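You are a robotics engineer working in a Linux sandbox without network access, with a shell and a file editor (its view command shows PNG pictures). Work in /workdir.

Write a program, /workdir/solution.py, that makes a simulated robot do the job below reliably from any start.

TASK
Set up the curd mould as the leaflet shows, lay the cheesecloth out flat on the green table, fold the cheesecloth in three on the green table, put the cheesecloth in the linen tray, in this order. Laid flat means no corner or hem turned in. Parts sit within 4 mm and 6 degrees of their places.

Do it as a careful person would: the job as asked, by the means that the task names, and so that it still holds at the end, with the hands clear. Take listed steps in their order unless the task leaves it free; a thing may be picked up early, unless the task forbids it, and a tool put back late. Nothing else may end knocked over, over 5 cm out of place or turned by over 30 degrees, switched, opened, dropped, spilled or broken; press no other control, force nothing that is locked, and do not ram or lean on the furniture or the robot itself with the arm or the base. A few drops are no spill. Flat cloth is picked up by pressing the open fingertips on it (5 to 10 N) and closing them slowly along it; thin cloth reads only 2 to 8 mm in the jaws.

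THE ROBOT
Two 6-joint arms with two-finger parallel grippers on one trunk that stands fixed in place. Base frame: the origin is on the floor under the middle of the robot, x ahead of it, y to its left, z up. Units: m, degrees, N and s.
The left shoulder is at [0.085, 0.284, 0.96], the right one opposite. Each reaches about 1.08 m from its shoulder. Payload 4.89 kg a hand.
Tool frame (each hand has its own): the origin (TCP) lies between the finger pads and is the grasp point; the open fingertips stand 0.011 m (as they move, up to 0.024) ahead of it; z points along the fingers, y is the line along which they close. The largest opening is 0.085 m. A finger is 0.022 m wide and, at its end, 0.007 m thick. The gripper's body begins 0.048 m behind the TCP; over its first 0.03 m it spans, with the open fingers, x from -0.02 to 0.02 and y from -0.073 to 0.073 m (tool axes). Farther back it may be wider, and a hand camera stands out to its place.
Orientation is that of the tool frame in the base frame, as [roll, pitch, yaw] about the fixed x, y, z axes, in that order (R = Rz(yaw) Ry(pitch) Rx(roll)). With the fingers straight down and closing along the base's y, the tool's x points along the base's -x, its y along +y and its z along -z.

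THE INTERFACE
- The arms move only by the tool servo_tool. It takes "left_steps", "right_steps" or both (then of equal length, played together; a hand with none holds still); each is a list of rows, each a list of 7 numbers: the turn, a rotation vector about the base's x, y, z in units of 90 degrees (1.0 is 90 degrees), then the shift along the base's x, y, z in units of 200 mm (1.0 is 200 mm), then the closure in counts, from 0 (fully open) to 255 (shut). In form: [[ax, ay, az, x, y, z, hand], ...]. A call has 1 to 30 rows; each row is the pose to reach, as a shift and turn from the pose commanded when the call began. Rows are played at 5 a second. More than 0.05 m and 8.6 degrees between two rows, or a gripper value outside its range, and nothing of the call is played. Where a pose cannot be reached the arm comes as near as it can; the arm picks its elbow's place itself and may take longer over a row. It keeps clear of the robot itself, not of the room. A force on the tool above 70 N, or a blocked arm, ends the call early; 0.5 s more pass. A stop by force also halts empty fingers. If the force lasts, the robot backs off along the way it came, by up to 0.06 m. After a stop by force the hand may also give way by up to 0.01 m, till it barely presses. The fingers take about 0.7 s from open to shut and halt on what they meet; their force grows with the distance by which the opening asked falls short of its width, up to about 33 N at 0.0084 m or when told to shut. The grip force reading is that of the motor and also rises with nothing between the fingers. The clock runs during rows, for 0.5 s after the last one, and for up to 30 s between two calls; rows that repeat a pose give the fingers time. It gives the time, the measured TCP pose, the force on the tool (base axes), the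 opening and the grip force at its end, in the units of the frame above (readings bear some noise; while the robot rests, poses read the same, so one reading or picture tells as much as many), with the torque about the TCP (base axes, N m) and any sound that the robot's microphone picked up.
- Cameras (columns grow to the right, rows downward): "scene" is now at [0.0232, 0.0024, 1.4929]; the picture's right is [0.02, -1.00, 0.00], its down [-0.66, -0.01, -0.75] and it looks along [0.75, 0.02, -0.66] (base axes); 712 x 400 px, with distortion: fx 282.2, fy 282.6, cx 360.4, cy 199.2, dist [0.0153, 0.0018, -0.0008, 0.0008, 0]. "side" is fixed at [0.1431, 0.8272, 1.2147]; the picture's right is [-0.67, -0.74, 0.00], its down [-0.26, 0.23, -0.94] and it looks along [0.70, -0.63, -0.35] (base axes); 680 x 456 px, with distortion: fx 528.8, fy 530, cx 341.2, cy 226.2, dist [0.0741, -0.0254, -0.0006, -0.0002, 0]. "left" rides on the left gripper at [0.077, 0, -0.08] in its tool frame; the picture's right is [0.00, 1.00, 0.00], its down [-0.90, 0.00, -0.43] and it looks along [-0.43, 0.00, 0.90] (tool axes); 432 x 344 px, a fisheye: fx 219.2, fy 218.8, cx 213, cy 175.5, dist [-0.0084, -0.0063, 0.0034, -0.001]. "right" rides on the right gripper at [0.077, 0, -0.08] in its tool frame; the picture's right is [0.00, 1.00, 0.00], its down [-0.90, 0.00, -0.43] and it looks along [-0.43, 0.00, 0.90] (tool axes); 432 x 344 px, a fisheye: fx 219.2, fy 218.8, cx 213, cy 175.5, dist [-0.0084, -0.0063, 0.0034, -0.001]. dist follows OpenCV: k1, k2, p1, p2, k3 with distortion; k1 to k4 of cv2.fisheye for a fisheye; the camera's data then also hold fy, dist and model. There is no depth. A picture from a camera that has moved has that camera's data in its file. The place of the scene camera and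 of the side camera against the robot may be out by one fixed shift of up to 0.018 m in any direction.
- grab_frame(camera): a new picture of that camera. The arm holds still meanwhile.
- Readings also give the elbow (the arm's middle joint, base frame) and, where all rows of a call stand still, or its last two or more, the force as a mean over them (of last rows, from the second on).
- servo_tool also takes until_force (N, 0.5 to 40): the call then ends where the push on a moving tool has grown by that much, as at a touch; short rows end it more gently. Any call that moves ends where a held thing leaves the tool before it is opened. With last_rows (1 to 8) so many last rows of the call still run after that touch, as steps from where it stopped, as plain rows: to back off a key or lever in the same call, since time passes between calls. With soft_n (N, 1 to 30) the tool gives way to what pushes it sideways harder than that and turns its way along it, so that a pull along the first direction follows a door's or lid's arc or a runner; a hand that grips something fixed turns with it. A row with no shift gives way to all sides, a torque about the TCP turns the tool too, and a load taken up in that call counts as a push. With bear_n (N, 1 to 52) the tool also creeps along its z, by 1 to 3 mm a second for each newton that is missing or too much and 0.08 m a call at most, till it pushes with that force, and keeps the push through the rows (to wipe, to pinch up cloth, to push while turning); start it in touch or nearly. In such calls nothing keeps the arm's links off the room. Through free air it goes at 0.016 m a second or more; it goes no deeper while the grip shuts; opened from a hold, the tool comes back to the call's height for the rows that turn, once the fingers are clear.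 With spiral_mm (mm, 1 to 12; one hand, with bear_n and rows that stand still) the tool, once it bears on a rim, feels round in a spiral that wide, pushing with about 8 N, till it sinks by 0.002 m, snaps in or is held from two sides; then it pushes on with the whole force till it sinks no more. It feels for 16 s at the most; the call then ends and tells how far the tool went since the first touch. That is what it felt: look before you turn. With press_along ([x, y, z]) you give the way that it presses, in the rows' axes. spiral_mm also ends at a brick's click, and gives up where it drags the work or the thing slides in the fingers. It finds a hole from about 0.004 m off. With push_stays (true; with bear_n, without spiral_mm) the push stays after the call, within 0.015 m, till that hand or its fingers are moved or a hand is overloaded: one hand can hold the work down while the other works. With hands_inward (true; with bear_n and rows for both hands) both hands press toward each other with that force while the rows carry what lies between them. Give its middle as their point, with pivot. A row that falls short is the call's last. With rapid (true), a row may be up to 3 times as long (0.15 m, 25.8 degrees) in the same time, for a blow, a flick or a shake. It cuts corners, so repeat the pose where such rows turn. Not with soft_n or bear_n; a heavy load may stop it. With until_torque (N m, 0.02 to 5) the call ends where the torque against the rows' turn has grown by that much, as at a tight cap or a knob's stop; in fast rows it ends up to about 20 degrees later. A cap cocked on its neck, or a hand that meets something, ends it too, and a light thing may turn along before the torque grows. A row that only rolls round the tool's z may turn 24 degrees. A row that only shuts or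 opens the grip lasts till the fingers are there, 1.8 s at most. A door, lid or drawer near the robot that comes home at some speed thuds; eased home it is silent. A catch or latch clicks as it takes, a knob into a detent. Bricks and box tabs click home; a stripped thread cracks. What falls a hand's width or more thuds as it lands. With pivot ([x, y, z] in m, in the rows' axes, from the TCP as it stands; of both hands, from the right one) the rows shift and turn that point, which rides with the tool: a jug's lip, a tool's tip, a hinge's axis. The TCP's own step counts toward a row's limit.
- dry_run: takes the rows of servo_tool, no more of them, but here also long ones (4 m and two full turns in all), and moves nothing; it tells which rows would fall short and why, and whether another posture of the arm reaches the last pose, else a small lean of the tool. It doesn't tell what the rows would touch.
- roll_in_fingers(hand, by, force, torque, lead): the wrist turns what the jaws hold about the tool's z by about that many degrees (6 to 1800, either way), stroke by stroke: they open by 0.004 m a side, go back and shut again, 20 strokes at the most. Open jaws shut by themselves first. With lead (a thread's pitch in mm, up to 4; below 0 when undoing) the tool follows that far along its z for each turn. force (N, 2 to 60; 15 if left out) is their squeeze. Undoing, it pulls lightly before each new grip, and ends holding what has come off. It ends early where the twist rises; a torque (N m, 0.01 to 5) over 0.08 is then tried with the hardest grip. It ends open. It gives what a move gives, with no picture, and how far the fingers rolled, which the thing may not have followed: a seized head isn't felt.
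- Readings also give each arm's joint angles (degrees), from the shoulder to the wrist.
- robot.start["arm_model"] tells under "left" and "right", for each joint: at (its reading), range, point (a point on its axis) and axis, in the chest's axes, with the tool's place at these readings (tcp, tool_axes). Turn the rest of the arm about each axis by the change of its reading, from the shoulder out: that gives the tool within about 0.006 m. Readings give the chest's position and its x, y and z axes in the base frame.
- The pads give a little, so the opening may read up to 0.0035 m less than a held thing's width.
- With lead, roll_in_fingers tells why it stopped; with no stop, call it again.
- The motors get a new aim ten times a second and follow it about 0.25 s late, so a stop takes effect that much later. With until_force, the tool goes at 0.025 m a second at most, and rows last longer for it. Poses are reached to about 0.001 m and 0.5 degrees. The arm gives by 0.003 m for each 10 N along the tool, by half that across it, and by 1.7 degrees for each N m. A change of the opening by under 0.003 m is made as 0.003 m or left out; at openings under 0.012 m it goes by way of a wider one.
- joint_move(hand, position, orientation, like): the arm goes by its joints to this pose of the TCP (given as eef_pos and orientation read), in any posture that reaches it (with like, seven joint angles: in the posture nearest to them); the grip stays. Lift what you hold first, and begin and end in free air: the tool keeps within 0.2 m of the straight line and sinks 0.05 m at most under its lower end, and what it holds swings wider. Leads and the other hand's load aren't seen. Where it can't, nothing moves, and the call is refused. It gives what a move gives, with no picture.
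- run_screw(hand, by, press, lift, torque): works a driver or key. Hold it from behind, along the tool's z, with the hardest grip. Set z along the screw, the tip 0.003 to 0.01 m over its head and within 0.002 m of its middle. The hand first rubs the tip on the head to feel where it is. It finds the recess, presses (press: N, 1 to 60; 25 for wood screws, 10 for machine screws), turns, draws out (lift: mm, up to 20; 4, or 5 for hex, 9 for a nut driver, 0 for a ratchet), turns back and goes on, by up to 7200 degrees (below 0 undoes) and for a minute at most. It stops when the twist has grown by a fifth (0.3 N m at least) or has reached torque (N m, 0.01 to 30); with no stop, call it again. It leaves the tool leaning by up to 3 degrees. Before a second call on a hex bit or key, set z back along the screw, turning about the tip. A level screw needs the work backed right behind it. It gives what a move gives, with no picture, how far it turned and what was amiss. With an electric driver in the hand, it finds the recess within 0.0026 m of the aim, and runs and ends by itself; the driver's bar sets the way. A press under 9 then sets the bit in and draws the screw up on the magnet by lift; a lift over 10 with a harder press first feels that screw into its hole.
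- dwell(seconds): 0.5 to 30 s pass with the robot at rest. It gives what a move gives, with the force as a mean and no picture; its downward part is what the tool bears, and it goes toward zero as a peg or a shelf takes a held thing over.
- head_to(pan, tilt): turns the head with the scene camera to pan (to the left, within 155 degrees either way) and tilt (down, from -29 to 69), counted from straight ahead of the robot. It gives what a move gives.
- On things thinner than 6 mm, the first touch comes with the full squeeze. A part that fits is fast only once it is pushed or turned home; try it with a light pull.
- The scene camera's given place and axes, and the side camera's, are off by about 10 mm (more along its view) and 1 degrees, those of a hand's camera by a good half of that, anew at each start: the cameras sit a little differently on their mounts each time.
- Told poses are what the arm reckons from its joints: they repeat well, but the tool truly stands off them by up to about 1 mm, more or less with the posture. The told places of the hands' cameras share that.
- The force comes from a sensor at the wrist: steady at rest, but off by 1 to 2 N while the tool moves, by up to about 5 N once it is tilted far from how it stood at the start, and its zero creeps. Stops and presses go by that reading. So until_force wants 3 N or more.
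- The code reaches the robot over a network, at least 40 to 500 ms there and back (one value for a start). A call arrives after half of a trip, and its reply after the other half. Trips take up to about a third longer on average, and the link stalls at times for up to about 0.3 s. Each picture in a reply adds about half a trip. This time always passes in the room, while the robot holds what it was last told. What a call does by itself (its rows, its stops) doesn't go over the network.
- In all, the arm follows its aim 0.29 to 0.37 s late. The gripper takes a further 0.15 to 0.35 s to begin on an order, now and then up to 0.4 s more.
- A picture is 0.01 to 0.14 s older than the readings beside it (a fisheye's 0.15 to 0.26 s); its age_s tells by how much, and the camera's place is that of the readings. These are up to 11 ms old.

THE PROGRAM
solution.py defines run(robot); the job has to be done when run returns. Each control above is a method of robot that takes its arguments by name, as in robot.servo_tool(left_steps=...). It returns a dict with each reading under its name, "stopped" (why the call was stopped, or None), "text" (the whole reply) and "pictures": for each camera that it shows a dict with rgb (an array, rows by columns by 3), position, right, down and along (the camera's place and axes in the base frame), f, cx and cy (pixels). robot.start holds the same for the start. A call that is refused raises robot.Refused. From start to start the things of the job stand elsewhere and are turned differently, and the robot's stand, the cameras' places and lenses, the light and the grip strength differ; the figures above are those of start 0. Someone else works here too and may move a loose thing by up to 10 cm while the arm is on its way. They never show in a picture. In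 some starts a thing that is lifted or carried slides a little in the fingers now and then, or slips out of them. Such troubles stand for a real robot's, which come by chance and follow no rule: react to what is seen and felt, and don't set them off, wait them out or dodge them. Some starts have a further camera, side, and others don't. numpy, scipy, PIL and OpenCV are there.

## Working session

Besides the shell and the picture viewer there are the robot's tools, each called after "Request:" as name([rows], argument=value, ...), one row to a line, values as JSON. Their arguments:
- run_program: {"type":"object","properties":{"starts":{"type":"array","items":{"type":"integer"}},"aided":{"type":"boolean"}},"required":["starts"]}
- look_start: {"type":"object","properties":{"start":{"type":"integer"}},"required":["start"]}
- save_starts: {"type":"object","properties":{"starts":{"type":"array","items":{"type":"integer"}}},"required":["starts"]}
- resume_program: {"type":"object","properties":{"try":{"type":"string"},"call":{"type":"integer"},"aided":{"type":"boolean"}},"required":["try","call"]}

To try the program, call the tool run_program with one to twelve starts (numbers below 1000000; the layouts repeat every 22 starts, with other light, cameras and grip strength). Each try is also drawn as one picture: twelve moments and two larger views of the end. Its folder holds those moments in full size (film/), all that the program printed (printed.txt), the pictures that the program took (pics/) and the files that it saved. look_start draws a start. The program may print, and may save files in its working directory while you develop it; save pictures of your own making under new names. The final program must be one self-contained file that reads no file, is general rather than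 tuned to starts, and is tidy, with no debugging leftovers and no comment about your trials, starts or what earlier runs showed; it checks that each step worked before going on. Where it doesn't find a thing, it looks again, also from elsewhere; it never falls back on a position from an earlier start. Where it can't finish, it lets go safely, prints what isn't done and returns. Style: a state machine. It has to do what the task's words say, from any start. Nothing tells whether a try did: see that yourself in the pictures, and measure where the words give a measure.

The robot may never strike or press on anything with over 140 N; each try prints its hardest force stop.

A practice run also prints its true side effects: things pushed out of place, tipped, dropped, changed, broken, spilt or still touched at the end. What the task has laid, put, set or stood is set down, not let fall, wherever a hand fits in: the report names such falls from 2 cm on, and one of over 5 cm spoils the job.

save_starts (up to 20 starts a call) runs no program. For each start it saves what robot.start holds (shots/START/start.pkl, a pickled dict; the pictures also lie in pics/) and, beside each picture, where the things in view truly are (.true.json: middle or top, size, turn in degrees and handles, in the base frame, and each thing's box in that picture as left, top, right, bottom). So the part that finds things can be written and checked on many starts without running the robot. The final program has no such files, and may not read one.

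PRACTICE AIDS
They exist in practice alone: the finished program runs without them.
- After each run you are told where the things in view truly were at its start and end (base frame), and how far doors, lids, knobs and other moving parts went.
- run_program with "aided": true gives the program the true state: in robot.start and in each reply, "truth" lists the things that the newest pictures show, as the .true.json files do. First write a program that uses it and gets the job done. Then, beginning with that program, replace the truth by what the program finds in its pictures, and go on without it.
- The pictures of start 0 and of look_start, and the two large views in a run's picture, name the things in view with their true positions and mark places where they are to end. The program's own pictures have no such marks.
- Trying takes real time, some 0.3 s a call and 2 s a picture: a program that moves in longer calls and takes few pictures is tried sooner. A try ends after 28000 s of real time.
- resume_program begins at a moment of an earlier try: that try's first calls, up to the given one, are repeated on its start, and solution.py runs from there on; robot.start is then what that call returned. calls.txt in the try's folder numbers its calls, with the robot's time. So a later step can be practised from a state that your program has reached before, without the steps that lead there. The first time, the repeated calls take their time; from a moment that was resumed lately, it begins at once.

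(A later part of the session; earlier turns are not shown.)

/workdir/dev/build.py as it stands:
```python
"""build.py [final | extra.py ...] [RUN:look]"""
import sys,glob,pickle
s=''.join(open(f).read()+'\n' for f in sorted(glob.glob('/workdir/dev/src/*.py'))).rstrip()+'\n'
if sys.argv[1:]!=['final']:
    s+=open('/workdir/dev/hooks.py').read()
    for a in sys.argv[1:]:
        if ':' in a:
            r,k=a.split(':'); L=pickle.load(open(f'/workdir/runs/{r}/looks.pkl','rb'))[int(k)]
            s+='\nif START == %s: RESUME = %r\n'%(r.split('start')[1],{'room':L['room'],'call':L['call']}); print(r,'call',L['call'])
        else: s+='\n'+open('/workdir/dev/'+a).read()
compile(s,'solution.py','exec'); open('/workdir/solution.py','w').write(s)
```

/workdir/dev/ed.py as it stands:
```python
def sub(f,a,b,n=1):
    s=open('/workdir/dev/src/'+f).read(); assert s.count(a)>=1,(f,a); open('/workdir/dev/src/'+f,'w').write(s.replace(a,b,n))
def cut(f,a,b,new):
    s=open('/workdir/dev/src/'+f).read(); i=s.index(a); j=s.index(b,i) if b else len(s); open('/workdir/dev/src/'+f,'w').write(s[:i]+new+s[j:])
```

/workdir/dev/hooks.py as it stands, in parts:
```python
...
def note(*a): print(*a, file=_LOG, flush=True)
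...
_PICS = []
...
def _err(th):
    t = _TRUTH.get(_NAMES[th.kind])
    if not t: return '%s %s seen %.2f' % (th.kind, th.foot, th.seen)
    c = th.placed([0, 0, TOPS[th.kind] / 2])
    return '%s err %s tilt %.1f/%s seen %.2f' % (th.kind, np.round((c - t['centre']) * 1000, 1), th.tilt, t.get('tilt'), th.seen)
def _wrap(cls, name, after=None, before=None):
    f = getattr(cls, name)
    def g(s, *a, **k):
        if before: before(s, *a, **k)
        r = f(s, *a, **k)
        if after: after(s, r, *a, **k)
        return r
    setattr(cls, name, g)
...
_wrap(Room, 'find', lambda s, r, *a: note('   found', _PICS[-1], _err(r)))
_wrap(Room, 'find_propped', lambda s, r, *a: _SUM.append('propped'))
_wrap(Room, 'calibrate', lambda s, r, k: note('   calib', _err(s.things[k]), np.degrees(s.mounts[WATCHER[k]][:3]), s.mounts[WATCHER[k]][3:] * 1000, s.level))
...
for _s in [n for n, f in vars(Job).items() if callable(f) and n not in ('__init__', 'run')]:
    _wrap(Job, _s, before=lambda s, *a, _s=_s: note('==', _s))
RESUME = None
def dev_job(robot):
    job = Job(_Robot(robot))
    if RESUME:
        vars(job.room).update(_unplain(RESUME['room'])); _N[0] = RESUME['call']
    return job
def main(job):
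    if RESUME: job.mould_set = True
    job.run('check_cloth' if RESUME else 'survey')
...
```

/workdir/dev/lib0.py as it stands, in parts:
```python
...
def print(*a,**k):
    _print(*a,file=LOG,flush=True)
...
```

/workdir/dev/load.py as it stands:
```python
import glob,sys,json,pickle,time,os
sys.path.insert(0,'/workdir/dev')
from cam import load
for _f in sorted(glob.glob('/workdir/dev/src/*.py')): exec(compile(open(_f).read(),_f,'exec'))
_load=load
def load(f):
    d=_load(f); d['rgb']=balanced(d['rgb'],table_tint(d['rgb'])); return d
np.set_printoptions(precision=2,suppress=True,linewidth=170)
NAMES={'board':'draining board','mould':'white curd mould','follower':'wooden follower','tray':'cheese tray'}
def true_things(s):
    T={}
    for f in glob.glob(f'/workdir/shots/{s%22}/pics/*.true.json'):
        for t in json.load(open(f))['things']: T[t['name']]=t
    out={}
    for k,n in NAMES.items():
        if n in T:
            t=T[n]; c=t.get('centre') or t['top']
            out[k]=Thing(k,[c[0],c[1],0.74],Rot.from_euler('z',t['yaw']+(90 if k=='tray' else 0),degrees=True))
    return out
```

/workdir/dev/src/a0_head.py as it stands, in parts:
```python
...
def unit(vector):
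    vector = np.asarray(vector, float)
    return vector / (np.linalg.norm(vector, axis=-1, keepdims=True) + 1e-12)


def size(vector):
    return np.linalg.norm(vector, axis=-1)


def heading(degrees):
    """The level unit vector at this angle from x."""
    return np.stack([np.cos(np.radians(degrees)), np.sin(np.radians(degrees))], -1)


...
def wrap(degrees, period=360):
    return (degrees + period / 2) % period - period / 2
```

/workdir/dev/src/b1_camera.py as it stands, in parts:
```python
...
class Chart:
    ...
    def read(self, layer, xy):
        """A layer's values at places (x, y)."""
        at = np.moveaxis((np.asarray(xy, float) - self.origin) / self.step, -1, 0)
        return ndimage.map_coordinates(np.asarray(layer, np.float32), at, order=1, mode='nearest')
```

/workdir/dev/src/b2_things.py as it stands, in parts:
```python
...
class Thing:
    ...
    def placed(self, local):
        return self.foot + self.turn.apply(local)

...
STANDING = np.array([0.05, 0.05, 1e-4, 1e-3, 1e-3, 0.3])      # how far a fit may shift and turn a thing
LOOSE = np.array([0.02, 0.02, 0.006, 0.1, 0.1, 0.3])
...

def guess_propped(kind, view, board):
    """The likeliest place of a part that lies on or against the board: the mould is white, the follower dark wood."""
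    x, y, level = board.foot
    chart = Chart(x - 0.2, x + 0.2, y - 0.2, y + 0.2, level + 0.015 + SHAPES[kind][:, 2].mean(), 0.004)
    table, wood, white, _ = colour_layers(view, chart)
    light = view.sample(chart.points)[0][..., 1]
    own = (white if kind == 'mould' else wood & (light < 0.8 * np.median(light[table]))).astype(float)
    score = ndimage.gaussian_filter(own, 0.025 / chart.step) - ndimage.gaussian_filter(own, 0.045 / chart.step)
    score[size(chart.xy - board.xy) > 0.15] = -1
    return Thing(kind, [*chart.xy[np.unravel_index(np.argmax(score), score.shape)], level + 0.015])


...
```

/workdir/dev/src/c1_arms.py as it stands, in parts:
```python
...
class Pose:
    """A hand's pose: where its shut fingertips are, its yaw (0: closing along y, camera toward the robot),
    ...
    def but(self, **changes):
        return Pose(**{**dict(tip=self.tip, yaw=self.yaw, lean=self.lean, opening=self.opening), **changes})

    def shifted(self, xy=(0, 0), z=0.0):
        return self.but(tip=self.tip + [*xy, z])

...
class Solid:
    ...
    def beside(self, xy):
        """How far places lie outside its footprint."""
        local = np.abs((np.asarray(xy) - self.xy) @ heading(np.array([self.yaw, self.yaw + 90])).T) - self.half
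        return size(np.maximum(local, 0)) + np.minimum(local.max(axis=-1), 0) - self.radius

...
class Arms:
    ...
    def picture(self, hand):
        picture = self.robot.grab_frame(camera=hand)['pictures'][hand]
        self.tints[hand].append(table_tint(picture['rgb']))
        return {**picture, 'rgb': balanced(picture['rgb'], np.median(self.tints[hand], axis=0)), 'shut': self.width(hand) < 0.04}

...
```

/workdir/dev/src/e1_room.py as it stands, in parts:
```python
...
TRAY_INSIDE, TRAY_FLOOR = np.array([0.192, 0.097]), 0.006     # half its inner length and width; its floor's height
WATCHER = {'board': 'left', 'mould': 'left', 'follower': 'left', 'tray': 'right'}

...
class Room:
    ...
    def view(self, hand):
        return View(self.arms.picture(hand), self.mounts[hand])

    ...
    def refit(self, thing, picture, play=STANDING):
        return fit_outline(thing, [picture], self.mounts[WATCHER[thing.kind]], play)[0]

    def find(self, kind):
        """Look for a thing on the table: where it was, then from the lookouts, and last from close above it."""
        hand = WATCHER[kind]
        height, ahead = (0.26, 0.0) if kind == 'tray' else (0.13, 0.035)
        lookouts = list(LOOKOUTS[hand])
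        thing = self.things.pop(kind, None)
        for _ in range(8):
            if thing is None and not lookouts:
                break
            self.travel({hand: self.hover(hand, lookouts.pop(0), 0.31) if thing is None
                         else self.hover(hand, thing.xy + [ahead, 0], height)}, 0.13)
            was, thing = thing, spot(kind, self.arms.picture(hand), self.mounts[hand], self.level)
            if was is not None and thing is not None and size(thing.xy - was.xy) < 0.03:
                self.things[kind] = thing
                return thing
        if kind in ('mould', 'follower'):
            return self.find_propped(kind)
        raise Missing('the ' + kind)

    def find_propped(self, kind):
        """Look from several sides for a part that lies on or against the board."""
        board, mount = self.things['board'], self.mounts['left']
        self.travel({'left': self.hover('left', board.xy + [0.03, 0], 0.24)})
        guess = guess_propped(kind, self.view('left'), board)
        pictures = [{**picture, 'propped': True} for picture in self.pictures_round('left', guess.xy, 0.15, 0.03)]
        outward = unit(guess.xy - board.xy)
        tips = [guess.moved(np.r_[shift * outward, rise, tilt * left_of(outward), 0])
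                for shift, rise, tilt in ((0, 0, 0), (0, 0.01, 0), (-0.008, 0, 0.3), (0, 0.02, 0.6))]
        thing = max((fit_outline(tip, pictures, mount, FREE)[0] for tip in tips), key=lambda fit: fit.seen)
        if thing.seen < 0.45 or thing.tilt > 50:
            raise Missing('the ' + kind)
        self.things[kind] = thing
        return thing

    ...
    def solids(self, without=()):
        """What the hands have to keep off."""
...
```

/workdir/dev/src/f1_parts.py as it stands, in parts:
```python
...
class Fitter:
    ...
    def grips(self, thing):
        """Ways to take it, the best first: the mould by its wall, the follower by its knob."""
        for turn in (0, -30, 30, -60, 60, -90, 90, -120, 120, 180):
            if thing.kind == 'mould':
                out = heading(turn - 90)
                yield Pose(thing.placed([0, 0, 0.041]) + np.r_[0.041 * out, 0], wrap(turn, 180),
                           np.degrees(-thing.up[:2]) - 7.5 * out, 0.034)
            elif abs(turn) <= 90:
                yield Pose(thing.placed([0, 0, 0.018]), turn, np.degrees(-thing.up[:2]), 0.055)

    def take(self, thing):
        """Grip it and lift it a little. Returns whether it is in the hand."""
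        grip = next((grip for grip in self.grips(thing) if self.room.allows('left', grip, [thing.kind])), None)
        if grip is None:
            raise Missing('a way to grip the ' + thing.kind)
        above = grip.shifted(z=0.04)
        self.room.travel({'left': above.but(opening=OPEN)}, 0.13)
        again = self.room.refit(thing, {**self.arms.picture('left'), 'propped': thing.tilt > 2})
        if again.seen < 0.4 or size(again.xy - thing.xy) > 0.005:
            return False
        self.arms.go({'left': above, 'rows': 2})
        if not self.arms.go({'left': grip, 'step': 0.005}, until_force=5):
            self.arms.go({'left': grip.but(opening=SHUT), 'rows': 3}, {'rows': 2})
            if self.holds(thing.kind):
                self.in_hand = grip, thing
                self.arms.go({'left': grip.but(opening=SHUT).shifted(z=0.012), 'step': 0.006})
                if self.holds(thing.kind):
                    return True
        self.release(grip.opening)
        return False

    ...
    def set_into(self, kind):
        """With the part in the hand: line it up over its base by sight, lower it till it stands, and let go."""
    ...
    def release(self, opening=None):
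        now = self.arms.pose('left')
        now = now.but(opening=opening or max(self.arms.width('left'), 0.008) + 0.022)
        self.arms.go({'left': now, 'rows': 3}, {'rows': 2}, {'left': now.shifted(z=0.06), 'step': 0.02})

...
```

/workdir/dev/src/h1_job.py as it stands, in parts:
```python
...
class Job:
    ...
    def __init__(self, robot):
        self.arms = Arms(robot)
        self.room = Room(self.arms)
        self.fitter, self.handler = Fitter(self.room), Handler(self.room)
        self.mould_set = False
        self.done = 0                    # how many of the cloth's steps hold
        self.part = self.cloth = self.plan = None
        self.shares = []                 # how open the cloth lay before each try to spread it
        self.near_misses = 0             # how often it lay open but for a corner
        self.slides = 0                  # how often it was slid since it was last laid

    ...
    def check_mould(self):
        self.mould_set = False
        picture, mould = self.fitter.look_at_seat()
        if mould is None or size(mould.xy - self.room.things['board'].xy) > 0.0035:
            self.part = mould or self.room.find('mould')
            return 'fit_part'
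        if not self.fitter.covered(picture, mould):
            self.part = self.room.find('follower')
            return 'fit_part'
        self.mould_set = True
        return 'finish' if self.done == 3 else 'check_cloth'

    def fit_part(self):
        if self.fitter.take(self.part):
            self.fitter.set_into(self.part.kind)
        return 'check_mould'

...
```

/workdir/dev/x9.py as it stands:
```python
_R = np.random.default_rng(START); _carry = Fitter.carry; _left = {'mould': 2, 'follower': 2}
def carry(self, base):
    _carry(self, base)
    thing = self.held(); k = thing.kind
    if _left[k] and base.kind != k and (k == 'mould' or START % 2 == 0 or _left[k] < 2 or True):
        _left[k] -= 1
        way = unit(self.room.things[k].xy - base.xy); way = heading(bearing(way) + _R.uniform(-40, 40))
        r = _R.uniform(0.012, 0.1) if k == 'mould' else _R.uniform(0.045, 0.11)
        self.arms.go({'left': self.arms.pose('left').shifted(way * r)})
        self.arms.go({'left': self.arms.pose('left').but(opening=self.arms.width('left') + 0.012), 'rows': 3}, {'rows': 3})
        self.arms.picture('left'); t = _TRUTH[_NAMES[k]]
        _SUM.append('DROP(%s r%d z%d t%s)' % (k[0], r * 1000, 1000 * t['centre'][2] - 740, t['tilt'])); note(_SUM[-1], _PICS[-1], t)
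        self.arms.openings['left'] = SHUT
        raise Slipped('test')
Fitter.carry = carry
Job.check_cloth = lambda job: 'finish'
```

View /workdir/v/a.png

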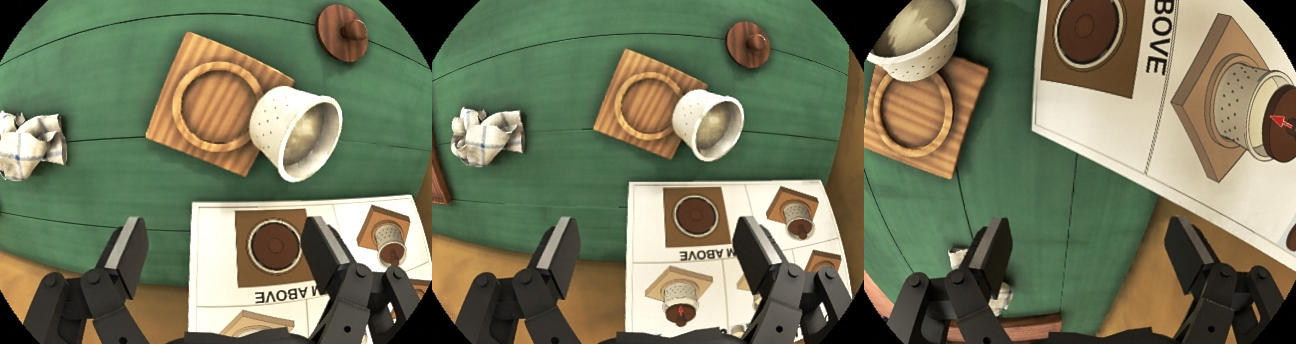

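```bash
cd /workdir; cp -r dev/src dev/src_v3; cat > /tmp/e.py <<'EOF'
exec(open('/workdir/dev/ed.py').read())
sub('b2_things.py','def guess_propped(kind, view, board):','def guess_propped(kind, view, board, leaflet):')
sub('b2_things.py','''.astype(float)
    score = ndimage''','''.astype(float)
    for solid in leaflet:
        own[solid.beside(chart.xy) < 0.035] = 0
    score = ndimage''')
sub('b2_things.py','score[size(chart.xy - board.xy) > 0.15] = -1','score[size(chart.xy - board.xy) > 0.14] = -1')
sub('e1_room.py',"guess_propped(kind, self.view('left'), board)","guess_propped(kind, self.view('left'), board, self.leaflet)")
sub('f1_parts.py','''                out = heading(turn - 90)
                yield Pose(thing.placed([0, 0, 0.041]) + np.r_[0.041 * out, 0], wrap(turn, 180),
                           np.degrees(-thing.up[:2]) - 7.5 * out, 0.034)
''','''                out = unit(np.cross(np.r_[heading(turn), 0], thing.up))
                yield Pose(thing.foot + 0.041 * (thing.up + out), wrap(turn, 180), lean - 7.5 * out[:2], 0.034)
''')
sub('f1_parts.py','''        for turn in (0, -30''','''        lean = -thing.tilt * unit(thing.up[:2])
        for turn in (0, -30''')
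sub('f1_parts.py',"turn, np.degrees(-thing.up[:2]), 0.055)","turn, lean, 0.055)")
sub('f1_parts.py',"above = grip.shifted(z=0.04)","above = grip.but(tip=grip.tip + 0.04 * thing.up)")
sub('f1_parts.py',"""        again = self.room.refit(thing, {**self.arms.picture('left'), 'propped': thing.tilt > 2})
""","""        propped = thing.tilt > 2
        again = self.room.refit(thing, {**self.arms.picture('left'), 'propped': propped}, LOOSE if propped else STANDING)
""")
sub('f1_parts.py',"{'left': now.shifted(z=0.06), 'step': 0.02})","{'left': now.but(tip=now.tip - 0.06 * now.along), 'step': 0.02})")
sub('h1_job.py',"""        if mould is None or size(mould.xy - self.room.things['board'].xy) > 0.0035:
            self.part = mould or self.room.find('mould')
""","""        if not (self.seated and mould and size(mould.xy - self.room.things['board'].xy) < 0.0035):
            self.part = self.room.find_propped('mould') if mould else self.room.find('mould')
""")
sub('h1_job.py',"""        if self.fitter.take(self.part):
            self.fitter.set_into(self.part.kind)
""","""        self.seated &= self.part.kind != 'mould'
        if self.fitter.take(self.part) and self.fitter.set_into(self.part.kind):
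            self.seated = True
""")
sub('h1_job.py',"""        self.mould_set = False
        self.done = 0  ""","""        self.seated = False              # whether the mould was felt to go down into its seat
        self.mould_set = False
        self.done = 0  """)
EOF
python /tmp/e.py; grep -n "RESUME" dev/hooks.py
python - <<'EOF'
s=open('/workdir/dev/hooks.py').read()
s=s.replace("if RESUME: job.mould_set = True","if RESUME: job.mould_set = job.seated = True")
s=s.replace("_wrap(Room, 'find_propped', lambda s, r, *a: _SUM.append('propped'))","_wrap(Room, 'find_propped', lambda s, r, *a: (_SUM.append('propped'), note('   propped', _PICS[-1], _err(r))))")
s=s.replace("""    _wrap(Job, _s, before=lambda s, *a, _s=_s: note('==', _s))""","""    _wrap(Job, _s, before=lambda s, *a, _s=_s: note('==', _s))
CAP = 5400
for _s in ('check_cloth', 'check_mould', 'choose_move'):
    def _capped(s, _f=getattr(Job, _s)):
        if time.time() - _T0 > CAP: _SUM.append('TIMECAP'); return 'finish'
        return _f(s)
    setattr(Job, _s, _capped)""")
open('/workdir/dev/hooks.py','w').write(s)
EOF
cat >> dev/x9.py <<'EOF'
CAP = 900
EOF
python dev/build.py x9.py; python - <<'EOF'
exec(open('/workdir/dev/load.py').read())
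for turn in (0,-30,90,180):
    print(turn, heading(turn-90), unit(np.cross(np.r_[heading(turn), 0], [0,0,1])))
EOF
```

```text
90:RESUME = None
93:    if RESUME:
94:        vars(job.room).update(_unplain(RESUME['room'])); _N[0] = RESUME['call']
97:    if RESUME: job.mould_set = True
98:    job.run('check_cloth' if RESUME else 'survey')
0 [ 0. -1.] [ 0. -1.  0.]
-30 [-0.5  -0.87] [-0.5  -0.87  0.  ]
90 [1. 0.] [ 1. -0.  0.]
180 [0. 1.] [ 0.  1. -0.]
```

Request:
run_program(starts=[88,89,90,91,95,98,100,103,107,80], aided=true)

```text
start 88: the program ran to its end; ended at 635 s after 313 calls; force stops 0; side effects: none; picture: runs/040_start88/film.png
truly, at the start (base frame, m): draining board middle [0.731, 0.243, 0.753], turned 31.0 degrees; white curd mould middle [0.887, 0.454, 0.769], turned -78.0 degrees; wooden follower middle [0.749, 0.444, 0.762], turned -129.0 degrees; cheesecloth middle [0.844, 0.016, 0.759], its own corners [[0.807, -0.012, 0.741], [0.858, -0.083, 0.742], [0.817, 0.095, 0.758], [0.823, 0.095, 0.741]], 19% lying open; green table top [0.875, 0.05, 0.74], turned -90.0 degrees; cheese tray top [0.825, -0.3, 0.746], turned -90.0 degrees; linen tray middle [0.825, -0.3, 0.755], turned -90.0 degrees
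truly, at the end (base frame, m): draining board middle [0.73, 0.242, 0.753], turned 32.0 degrees; white curd mould middle [0.731, 0.242, 0.787], turned -129.0 degrees; wooden follower middle [0.704, 0.32, 0.783], turned -140.0 degrees; cheesecloth middle [0.844, 0.016, 0.759], its own corners [[0.807, -0.012, 0.741], [0.858, -0.083, 0.742], [0.817, 0.095, 0.758], [0.823, 0.095, 0.741]], 19% lying open; green table top [0.875, 0.05, 0.74], turned -90.0 degrees; cheese tray top [0.825, -0.3, 0.746], turned -90.0 degrees; linen tray middle [0.825, -0.3, 0.755], turned -90.0 degrees
Trouble in fit_part: test
Trouble in fit_part: test
Trouble in fit_part: test
Trouble in check_mould: the follower
Trouble in check_mould: the follower
Trouble in check_mould: the follower
Trouble in check_mould: the follower
Trouble in check_mould: the follower
Trouble in check_mould: the follower
Trouble in check_mould: the follower
Trouble in check_mould: the follower
Trouble in check_mould: the follower
Not done: the curd mould set up
Not done: the cheesecloth laid flat
Not done: the cheesecloth folded in three
Not done: the cheesecloth in the tray
m+ DROP(m r73 z46 t23) ! propped m+ DROP(m r72 z47 t21) ! propped m+ in f+ DROP(f r52 z97 t9) ! ! ! ! ! ! ! ! ! ! TIMECAP | done 0 real 929

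start 89: the program ran to its end; ended at 401 s after 240 calls; force stops 0; side effects: none; picture: runs/040_start89/film.png
truly, at the start (base frame, m): draining board middle [0.782, 0.137, 0.753], turned 11.0 degrees; white curd mould middle [0.85, 0.415, 0.769], turned -65.0 degrees; wooden follower middle [0.67, 0.398, 0.762], turned -133.0 degrees; cheesecloth middle [0.842, -0.098, 0.765], its own corners [[0.838, -0.041, 0.744], [0.825, -0.167, 0.742], [0.78, -0.096, 0.745], [0.864, -0.019, 0.741]], 17% lying open; cheese tray top [0.825, -0.45, 0.746], turned -90.0 degrees; linen tray middle [0.825, -0.45, 0.755], turned -90.0 degrees
truly, at the end (base frame, m): draining board middle [0.782, 0.138, 0.753], turned 10.0 degrees; white curd mould middle [0.783, 0.137, 0.787], turned -70.0 degrees; wooden follower middle [0.782, 0.137, 0.818], turned -123.0 degrees; cheesecloth middle [0.842, -0.098, 0.765], its own corners [[0.838, -0.041, 0.744], [0.825, -0.167, 0.742], [0.78, -0.096, 0.745], [0.864, -0.019, 0.741]], 17% lying open; cheese tray top [0.825, -0.45, 0.746], turned -90.0 degrees; linen tray middle [0.825, -0.45, 0.755], turned -90.0 degrees
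Trouble in fit_part: test
Trouble in fit_part: stopped in row 8 (left hand): the held thing left the tool; the commanded pose is now the measured one
Trouble in fit_part: test
Trouble in fit_part: test
Trouble in fit_part: test
Not done: the cheesecloth laid flat
Not done: the cheesecloth folded in three
Not done: the cheesecloth in the tray
m+ DROP(m r79 z47 t16) ! propped m+ ! propped m+ DROP(m r13 z53 t9) ! propped m+ in f+ DROP(f r103 z22 t0) ! f+ DROP(f r87 z32 t17) ! f- f- propped f+ in | done 0 real 685

start 90: the program ran to its end; ended at 619 s after 337 calls; force stops 0; side effects: none; picture: runs/040_start90/film.png
truly, at the start (base frame, m): draining board middle [0.836, 0.204, 0.753], turned 157.0 degrees; white curd mould middle [0.814, 0.483, 0.769], turned -85.0 degrees; wooden follower middle [0.728, 0.359, 0.762], turned 10.0 degrees; cheesecloth middle [0.866, -0.111, 0.763], its own corners [[0.818, -0.105, 0.741], [0.893, -0.189, 0.744], [0.837, -0.107, 0.785], [0.871, -0.017, 0.741]], 18% lying open; green table top [0.875, -0.05, 0.74], turned -90.0 degrees; cheese tray top [0.825, -0.4, 0.746], turned -90.0 degrees
truly, at the end (base frame, m): draining board middle [0.836, 0.204, 0.753], turned 157.0 degrees; white curd mould middle [0.835, 0.203, 0.787], turned -92.0 degrees; wooden follower middle [0.734, 0.272, 0.762], turned 103.0 degrees; cheesecloth middle [0.866, -0.111, 0.763], its own corners [[0.818, -0.105, 0.741], [0.893, -0.189, 0.744], [0.837, -0.107, 0.785], [0.871, -0.017, 0.741]], 18% lying open; green table top [0.875, -0.05, 0.74], turned -90.0 degrees; cheese tray top [0.825, -0.4, 0.746], turned -90.0 degrees; linen tray middle [0.825, -0.4, 0.755], turned -90.0 degrees
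Trouble in fit_part: test
Trouble in fit_part: test
Trouble in fit_part: test
Not done: the curd mould set up
Not done: the cheesecloth laid flat
Not done: the cheesecloth folded in three
Not done: the cheesecloth in the tray
m+ DROP(m r72 z50 t15) ! propped m+ DROP(m r48 z55 t0) ! propped m+ in f+ DROP(f r53 z95 t19) ! propped f- propped f- propped f- propped f- propped f- propped f- propped f- propped f- TIMECAP | done 0 real 969

start 91: the program ran to its end; ended at 627 s after 311 calls; force stops 0; side effects: none; picture: runs/040_start91/film.png
truly, at the start (base frame, m): draining board middle [0.822, 0.184, 0.753], turned 149.0 degrees; white curd mould middle [0.838, 0.501, 0.769], turned 128.0 degrees; wooden follower middle [0.851, 0.351, 0.762], turned 136.0 degrees; cheesecloth middle [0.88, -0.06, 0.767], its own corners [[0.822, -0.033, 0.746], [0.853, -0.125, 0.741], [0.807, -0.036, 0.767], [0.928, 0.02, 0.741]], 18% lying open; green table top [0.875, -0.05, 0.74], turned -90.0 degrees; cheese tray top [0.825, -0.4, 0.746], turned -90.0 degrees; leaflet middle [1.043, 0.362, 0.873], turned -89.0 degrees; linen tray middle [0.825, -0.4, 0.755], turned -90.0 degrees
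truly, at the end (base frame, m): draining board middle [0.821, 0.182, 0.753], turned 150.0 degrees; white curd mould middle [0.821, 0.183, 0.787], turned 123.0 degrees; wooden follower middle [0.746, 0.345, 0.762], turned -72.0 degrees; cheesecloth middle [0.88, -0.06, 0.767], its own corners [[0.822, -0.033, 0.746], [0.853, -0.125, 0.741], [0.807, -0.036, 0.767], [0.928, 0.02, 0.741]], 18% lying open; cheese tray top [0.825, -0.4, 0.746], turned -90.0 degrees; linen tray middle [0.825, -0.4, 0.755], turned -90.0 degrees
Trouble in fit_part: test
Trouble in fit_part: test
Trouble in fit_part: test
Trouble in check_mould: the follower
Trouble in check_mould: the follower
Trouble in check_mould: the follower
Trouble in check_mould: the follower
Not done: the curd mould set up
Not done: the cheesecloth laid flat
Not done: the cheesecloth folded in three
Not done: the cheesecloth in the tray
m+ DROP(m r92 z39 t18) ! propped m+ DROP(m r37 z55 t0) ! propped m+ in f+ DROP(f r103 z23 t130) ! ! ! propped f- propped f- ! ! propped f- propped f- TIMECAP | done 0 real 969

start 95: the program ran to its end; ended at 664 s after 313 calls; force stops 0; side effects: none; picture: runs/040_start95/film.png
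truly, at the start (base frame, m): draining board middle [0.801, 0.2, 0.753], turned 104.0 degrees; white curd mould middle [0.894, 0.427, 0.769], turned -74.0 degrees; wooden follower middle [0.703, 0.457, 0.762], turned -18.0 degrees; cheesecloth middle [0.809, -0.016, 0.765], its own corners [[0.764, 0.0, 0.741], [0.803, -0.107, 0.741], [0.758, 0.011, 0.766], [0.833, 0.073, 0.741]], 17% lying open; green table top [0.875, 0.0, 0.74], turned -90.0 degrees; cheese tray top [0.825, -0.35, 0.746], turned -90.0 degrees; linen tray middle [0.825, -0.35, 0.755], turned -90.0 degrees
truly, at the end (base frame, m): draining board middle [0.801, 0.2, 0.753], turned 105.0 degrees; white curd mould middle [0.801, 0.2, 0.787], turned -79.0 degrees; wooden follower middle [0.798, 0.375, 0.763], turned -37.0 degrees; cheesecloth middle [0.809, -0.016, 0.765], its own corners [[0.764, 0.0, 0.741], [0.803, -0.107, 0.741], [0.758, 0.011, 0.766], [0.833, 0.073, 0.741]], 17% lying open; cheese tray top [0.825, -0.35, 0.746], turned -90.0 degrees; linen tray middle [0.825, -0.35, 0.755], turned -90.0 degrees
Trouble in fit_part: test
Trouble in fit_part: test
Trouble in fit_part: test
Trouble in check_mould: the follower
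Trouble in check_mould: the follower
Trouble in check_mould: the follower
Trouble in check_mould: the follower
Trouble in check_mould: the follower
Trouble in check_mould: the follower
Trouble in check_mould: the follower
Trouble in check_mould: the follower
Trouble in check_mould: the follower
Not done: the curd mould set up
Not done: the cheesecloth laid flat
Not done: the cheesecloth folded in three
Not done: the cheesecloth in the tray
m+ DROP(m r92 z45 t15) ! propped m+ DROP(m r45 z55 t0) ! propped m+ in f+ DROP(f r75 z23 t130) ! ! ! ! ! ! ! ! ! ! TIMECAP | done 0 real 946

start 98: the program ran to its end; ended at 707 s after 315 calls; force stops 0; side effects: none; picture: runs/040_start98/film.png
truly, at the start (base frame, m): draining board middle [0.76, 0.181, 0.753], turned 87.0 degrees; white curd mould middle [0.833, 0.452, 0.769], turned 98.0 degrees; wooden follower middle [0.691, 0.371, 0.762], turned 96.0 degrees; cheesecloth middle [0.851, 0.013, 0.765], its own corners [[0.804, 0.02, 0.743], [0.867, -0.08, 0.743], [0.795, 0.008, 0.757], [0.838, 0.106, 0.741]], 18% lying open; cheese tray top [0.825, -0.35, 0.746], turned -90.0 degrees; linen tray middle [0.825, -0.35, 0.755], turned -90.0 degrees
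truly, at the end (base frame, m): draining board middle [0.765, 0.177, 0.753], turned 86.0 degrees; white curd mould middle [0.766, 0.177, 0.787], turned 82.0 degrees; wooden follower middle [0.771, 0.29, 0.762], turned -113.0 degrees; cheesecloth middle [0.851, 0.013, 0.765], its own corners [[0.804, 0.02, 0.743], [0.867, -0.08, 0.743], [0.795, 0.008, 0.757], [0.839, 0.105, 0.741]], 18% lying open; green table top [0.875, 0.0, 0.74], turned -90.0 degrees; cheese tray top [0.825, -0.35, 0.746], turned -90.0 degrees; linen tray middle [0.825, -0.35, 0.755], turned -90.0 degrees
Trouble in fit_part: test
Trouble in fit_part: test
Trouble in fit_part: test
Not done: the curd mould set up
Not done: the cheesecloth laid flat
Not done: the cheesecloth folded in three
Not done: the cheesecloth in the tray
m+ DROP(m r86 z46 t20) ! propped m+ DROP(m r37 z55 t0) ! propped m+ in f+ DROP(f r67 z23 t130) ! propped f- propped f- propped f- propped f- propped f- propped f- propped f- TIMECAP | done 0 real 982

start 100: the program ran to its end; ended at 356 s after 225 calls; force stops 0; side effects: none; picture: runs/040_start100/film.png
truly, at the start (base frame, m): draining board middle [0.868, 0.191, 0.753], turned 169.0 degrees; white curd mould middle [0.681, 0.229, 0.769], turned -74.0 degrees; wooden follower middle [0.771, 0.368, 0.762], turned -155.0 degrees; cheesecloth middle [0.822, -0.112, 0.758], its own corners [[0.761, -0.142, 0.741], [0.81, -0.218, 0.741], [0.831, -0.026, 0.761], [0.809, -0.027, 0.741]], 22% lying open; cheese tray top [0.825, -0.45, 0.746], turned -90.0 degrees; linen tray middle [0.825, -0.45, 0.755], turned -90.0 degrees
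truly, at the end (base frame, m): draining board middle [0.868, 0.191, 0.753], turned 169.0 degrees; white curd mould middle [0.868, 0.191, 0.787], turned -83.0 degrees; wooden follower middle [0.869, 0.192, 0.818], turned -151.0 degrees; cheesecloth middle [0.822, -0.112, 0.758], its own corners [[0.761, -0.142, 0.741], [0.81, -0.218, 0.741], [0.831, -0.026, 0.761], [0.809, -0.027, 0.741]], 22% lying open; green table top [0.875, -0.1, 0.74], turned -90.0 degrees; cheese tray top [0.825, -0.45, 0.746], turned -90.0 degrees; linen tray middle [0.825, -0.45, 0.755], turned -90.0 degrees
Trouble in fit_part: test
Trouble in fit_part: test
Trouble in fit_part: test
Trouble in fit_part: test
Not done: the cheesecloth laid flat
Not done: the cheesecloth folded in three
Not done: the cheesecloth in the tray
m+ DROP(m r64 z51 t18) ! propped m+ DROP(m r15 z53 t10) ! propped m+ in f+ DROP(f r83 z31 t15) ! f- f- f- f- f- f- f- propped f+ DROP(f r104 z22 t0) ! f+ in | done 0 real 628

start 103: the program ran to its end; ended at 618 s after 297 calls; force stops 0; side effects: none; picture: runs/040_start103/film.png
truly, at the start (base frame, m): draining board middle [0.806, 0.179, 0.753], turned -15.0 degrees; white curd mould middle [0.856, 0.431, 0.769], turned 173.0 degrees; wooden follower middle [0.707, 0.385, 0.762], turned -94.0 degrees; cheesecloth middle [0.842, -0.088, 0.764], its own corners [[0.789, -0.104, 0.741], [0.857, -0.169, 0.744], [0.784, -0.119, 0.77], [0.845, 0.001, 0.741]], 20% lying open; green table top [0.875, -0.05, 0.74], turned -90.0 degrees; cheese tray top [0.825, -0.4, 0.746], turned -90.0 degrees
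truly, at the end (base frame, m): draining board middle [0.806, 0.178, 0.753], turned -15.0 degrees; white curd mould middle [0.807, 0.179, 0.787], turned 171.0 degrees; wooden follower middle [0.644, 0.176, 0.762], turned 44.0 degrees; cheesecloth middle [0.842, -0.088, 0.764], its own corners [[0.789, -0.104, 0.741], [0.857, -0.169, 0.744], [0.784, -0.119, 0.77], [0.845, 0.001, 0.741]], 20% lying open; green table top [0.875, -0.05, 0.74], turned -90.0 degrees; cheese tray top [0.825, -0.4, 0.746], turned -90.0 degrees; linen tray middle [0.825, -0.4, 0.755], turned -90.0 degrees
Trouble in fit_part: test
Trouble in fit_part: test
Trouble in fit_part: test
Not done: the curd mould set up
Not done: the cheesecloth laid flat
Not done: the cheesecloth folded in three
Not done: the cheesecloth in the tray
m+ DROP(m r31 z55 t0) ! propped m+ DROP(m r87 z48 t15) ! propped m+ in f+ DROP(f r51 z23 t130) ! propped f- propped f- propped f- propped f- propped f- propped f- TIMECAP | done 0 real 953

start 107: the program ran to its end; ended at 618 s after 307 calls; force stops 0; side effects: none; picture: runs/040_start107/film.png
truly, at the start (base frame, m): draining board middle [0.834, 0.163, 0.753], turned -82.0 degrees; white curd mould middle [0.824, 0.439, 0.769], turned 77.0 degrees; wooden follower middle [0.683, 0.345, 0.762], turned 118.0 degrees; cheesecloth middle [0.818, -0.101, 0.764], its own corners [[0.765, -0.089, 0.741], [0.817, -0.182, 0.741], [0.765, -0.113, 0.775], [0.819, -0.005, 0.741]], 17% lying open; green table top [0.875, -0.1, 0.74], turned -90.0 degrees; cheese tray top [0.825, -0.45, 0.746], turned -90.0 degrees; leaflet middle [1.051, 0.348, 0.873], turned -91.0 degrees; linen tray middle [0.825, -0.45, 0.755], turned -90.0 degrees
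truly, at the end (base frame, m): draining board middle [0.834, 0.163, 0.753], turned -82.0 degrees; white curd mould middle [0.833, 0.163, 0.787], turned 82.0 degrees; wooden follower middle [0.728, 0.25, 0.762], turned 179.0 degrees; cheesecloth middle [0.818, -0.101, 0.764], its own corners [[0.765, -0.089, 0.741], [0.817, -0.182, 0.741], [0.765, -0.113, 0.775], [0.819, -0.005, 0.741]], 17% lying open; cheese tray top [0.825, -0.45, 0.746], turned -90.0 degrees; linen tray middle [0.825, -0.45, 0.755], turned -90.0 degrees
Trouble in fit_part: test
Trouble in fit_part: test
Trouble in fit_part: test
Not done: the curd mould set up
Not done: the cheesecloth laid flat
Not done: the cheesecloth folded in three
Not done: the cheesecloth in the tray
m+ DROP(m r54 z54 t13) ! propped m+ DROP(m r76 z48 t18) ! propped m+ in f+ DROP(f r49 z97 t13) ! propped f- propped f- propped f- propped f- propped f- propped f- TIMECAP | done 0 real 967

start 80: the program ran to its end; ended at 316 s after 175 calls; force stops 0; side effects: none; picture: runs/040_start80/film.png
truly, at the start (base frame, m): draining board middle [0.721, 0.244, 0.753], turned 109.0 degrees; white curd mould middle [0.881, 0.366, 0.769], turned 167.0 degrees; wooden follower middle [0.658, 0.414, 0.762], turned 109.0 degrees; cheesecloth middle [0.857, 0.0, 0.759], its own corners [[0.801, -0.007, 0.741], [0.882, -0.084, 0.741], [0.875, 0.108, 0.746], [0.814, 0.073, 0.741]], 23% lying open; green table top [0.875, 0.0, 0.74], turned -90.0 degrees; cheese tray top [0.825, -0.35, 0.746], turned -90.0 degrees
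truly, at the end (base frame, m): draining board middle [0.721, 0.244, 0.753], turned 109.0 degrees; white curd mould middle [0.721, 0.244, 0.787], turned 153.0 degrees; wooden follower middle [0.721, 0.245, 0.818], turned 39.0 degrees; cheesecloth middle [0.857, 0.0, 0.759], its own corners [[0.801, -0.007, 0.741], [0.882, -0.084, 0.741], [0.875, 0.108, 0.746], [0.814, 0.073, 0.741]], 23% lying open; green table top [0.875, 0.0, 0.74], turned -90.0 degrees; cheese tray top [0.825, -0.35, 0.746], turned -90.0 degrees; linen tray middle [0.825, -0.35, 0.755], turned -90.0 degrees
Trouble in fit_part: test
Trouble in fit_part: test
Trouble in fit_part: test
Trouble in fit_part: test
Not done: the cheesecloth laid flat
Not done: the cheesecloth folded in three
Not done: the cheesecloth in the tray
m- m+ DROP(m r13 z53 t10) ! propped m+ DROP(m r64 z49 t20) ! propped m+ in f+ DROP(f r59 z95 t13) ! f+ DROP(f r95 z22 t0) ! f+ in | done 0 real 503
```

```bash
cd /workdir; cat > /tmp/e.py <<'EOF'
exec(open('/workdir/dev/ed.py').read())
sub('e1_room.py',"""            if was is not None and thing is not None and size(thing.xy - was.xy) < 0.03:
""","""            if was is not None and thing is not None and size(thing.xy - was.xy) < 0.03:
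                if kind in PARTS and min(solid.beside(thing.xy) for solid in self.solids(PARTS)) < 0.035:
                    break
""")
sub('e1_room.py',"if kind in ('mould', 'follower'):","if kind in PARTS:")
sub('e1_room.py',"WATCHER = {","PARTS = ('mould', 'follower')\nWATCHER = {")
EOF
python /tmp/e.py; grep -n "def solids" -A16 dev/src/e1_room.py | head -5; python dev/build.py
```

```text
165:    def solids(self, without=()):
166-        """What the hands have to keep off."""
167-        solids = list(self.leaflet)
168-        for kind, thing in self.things.items():
169-            if kind in without:
```

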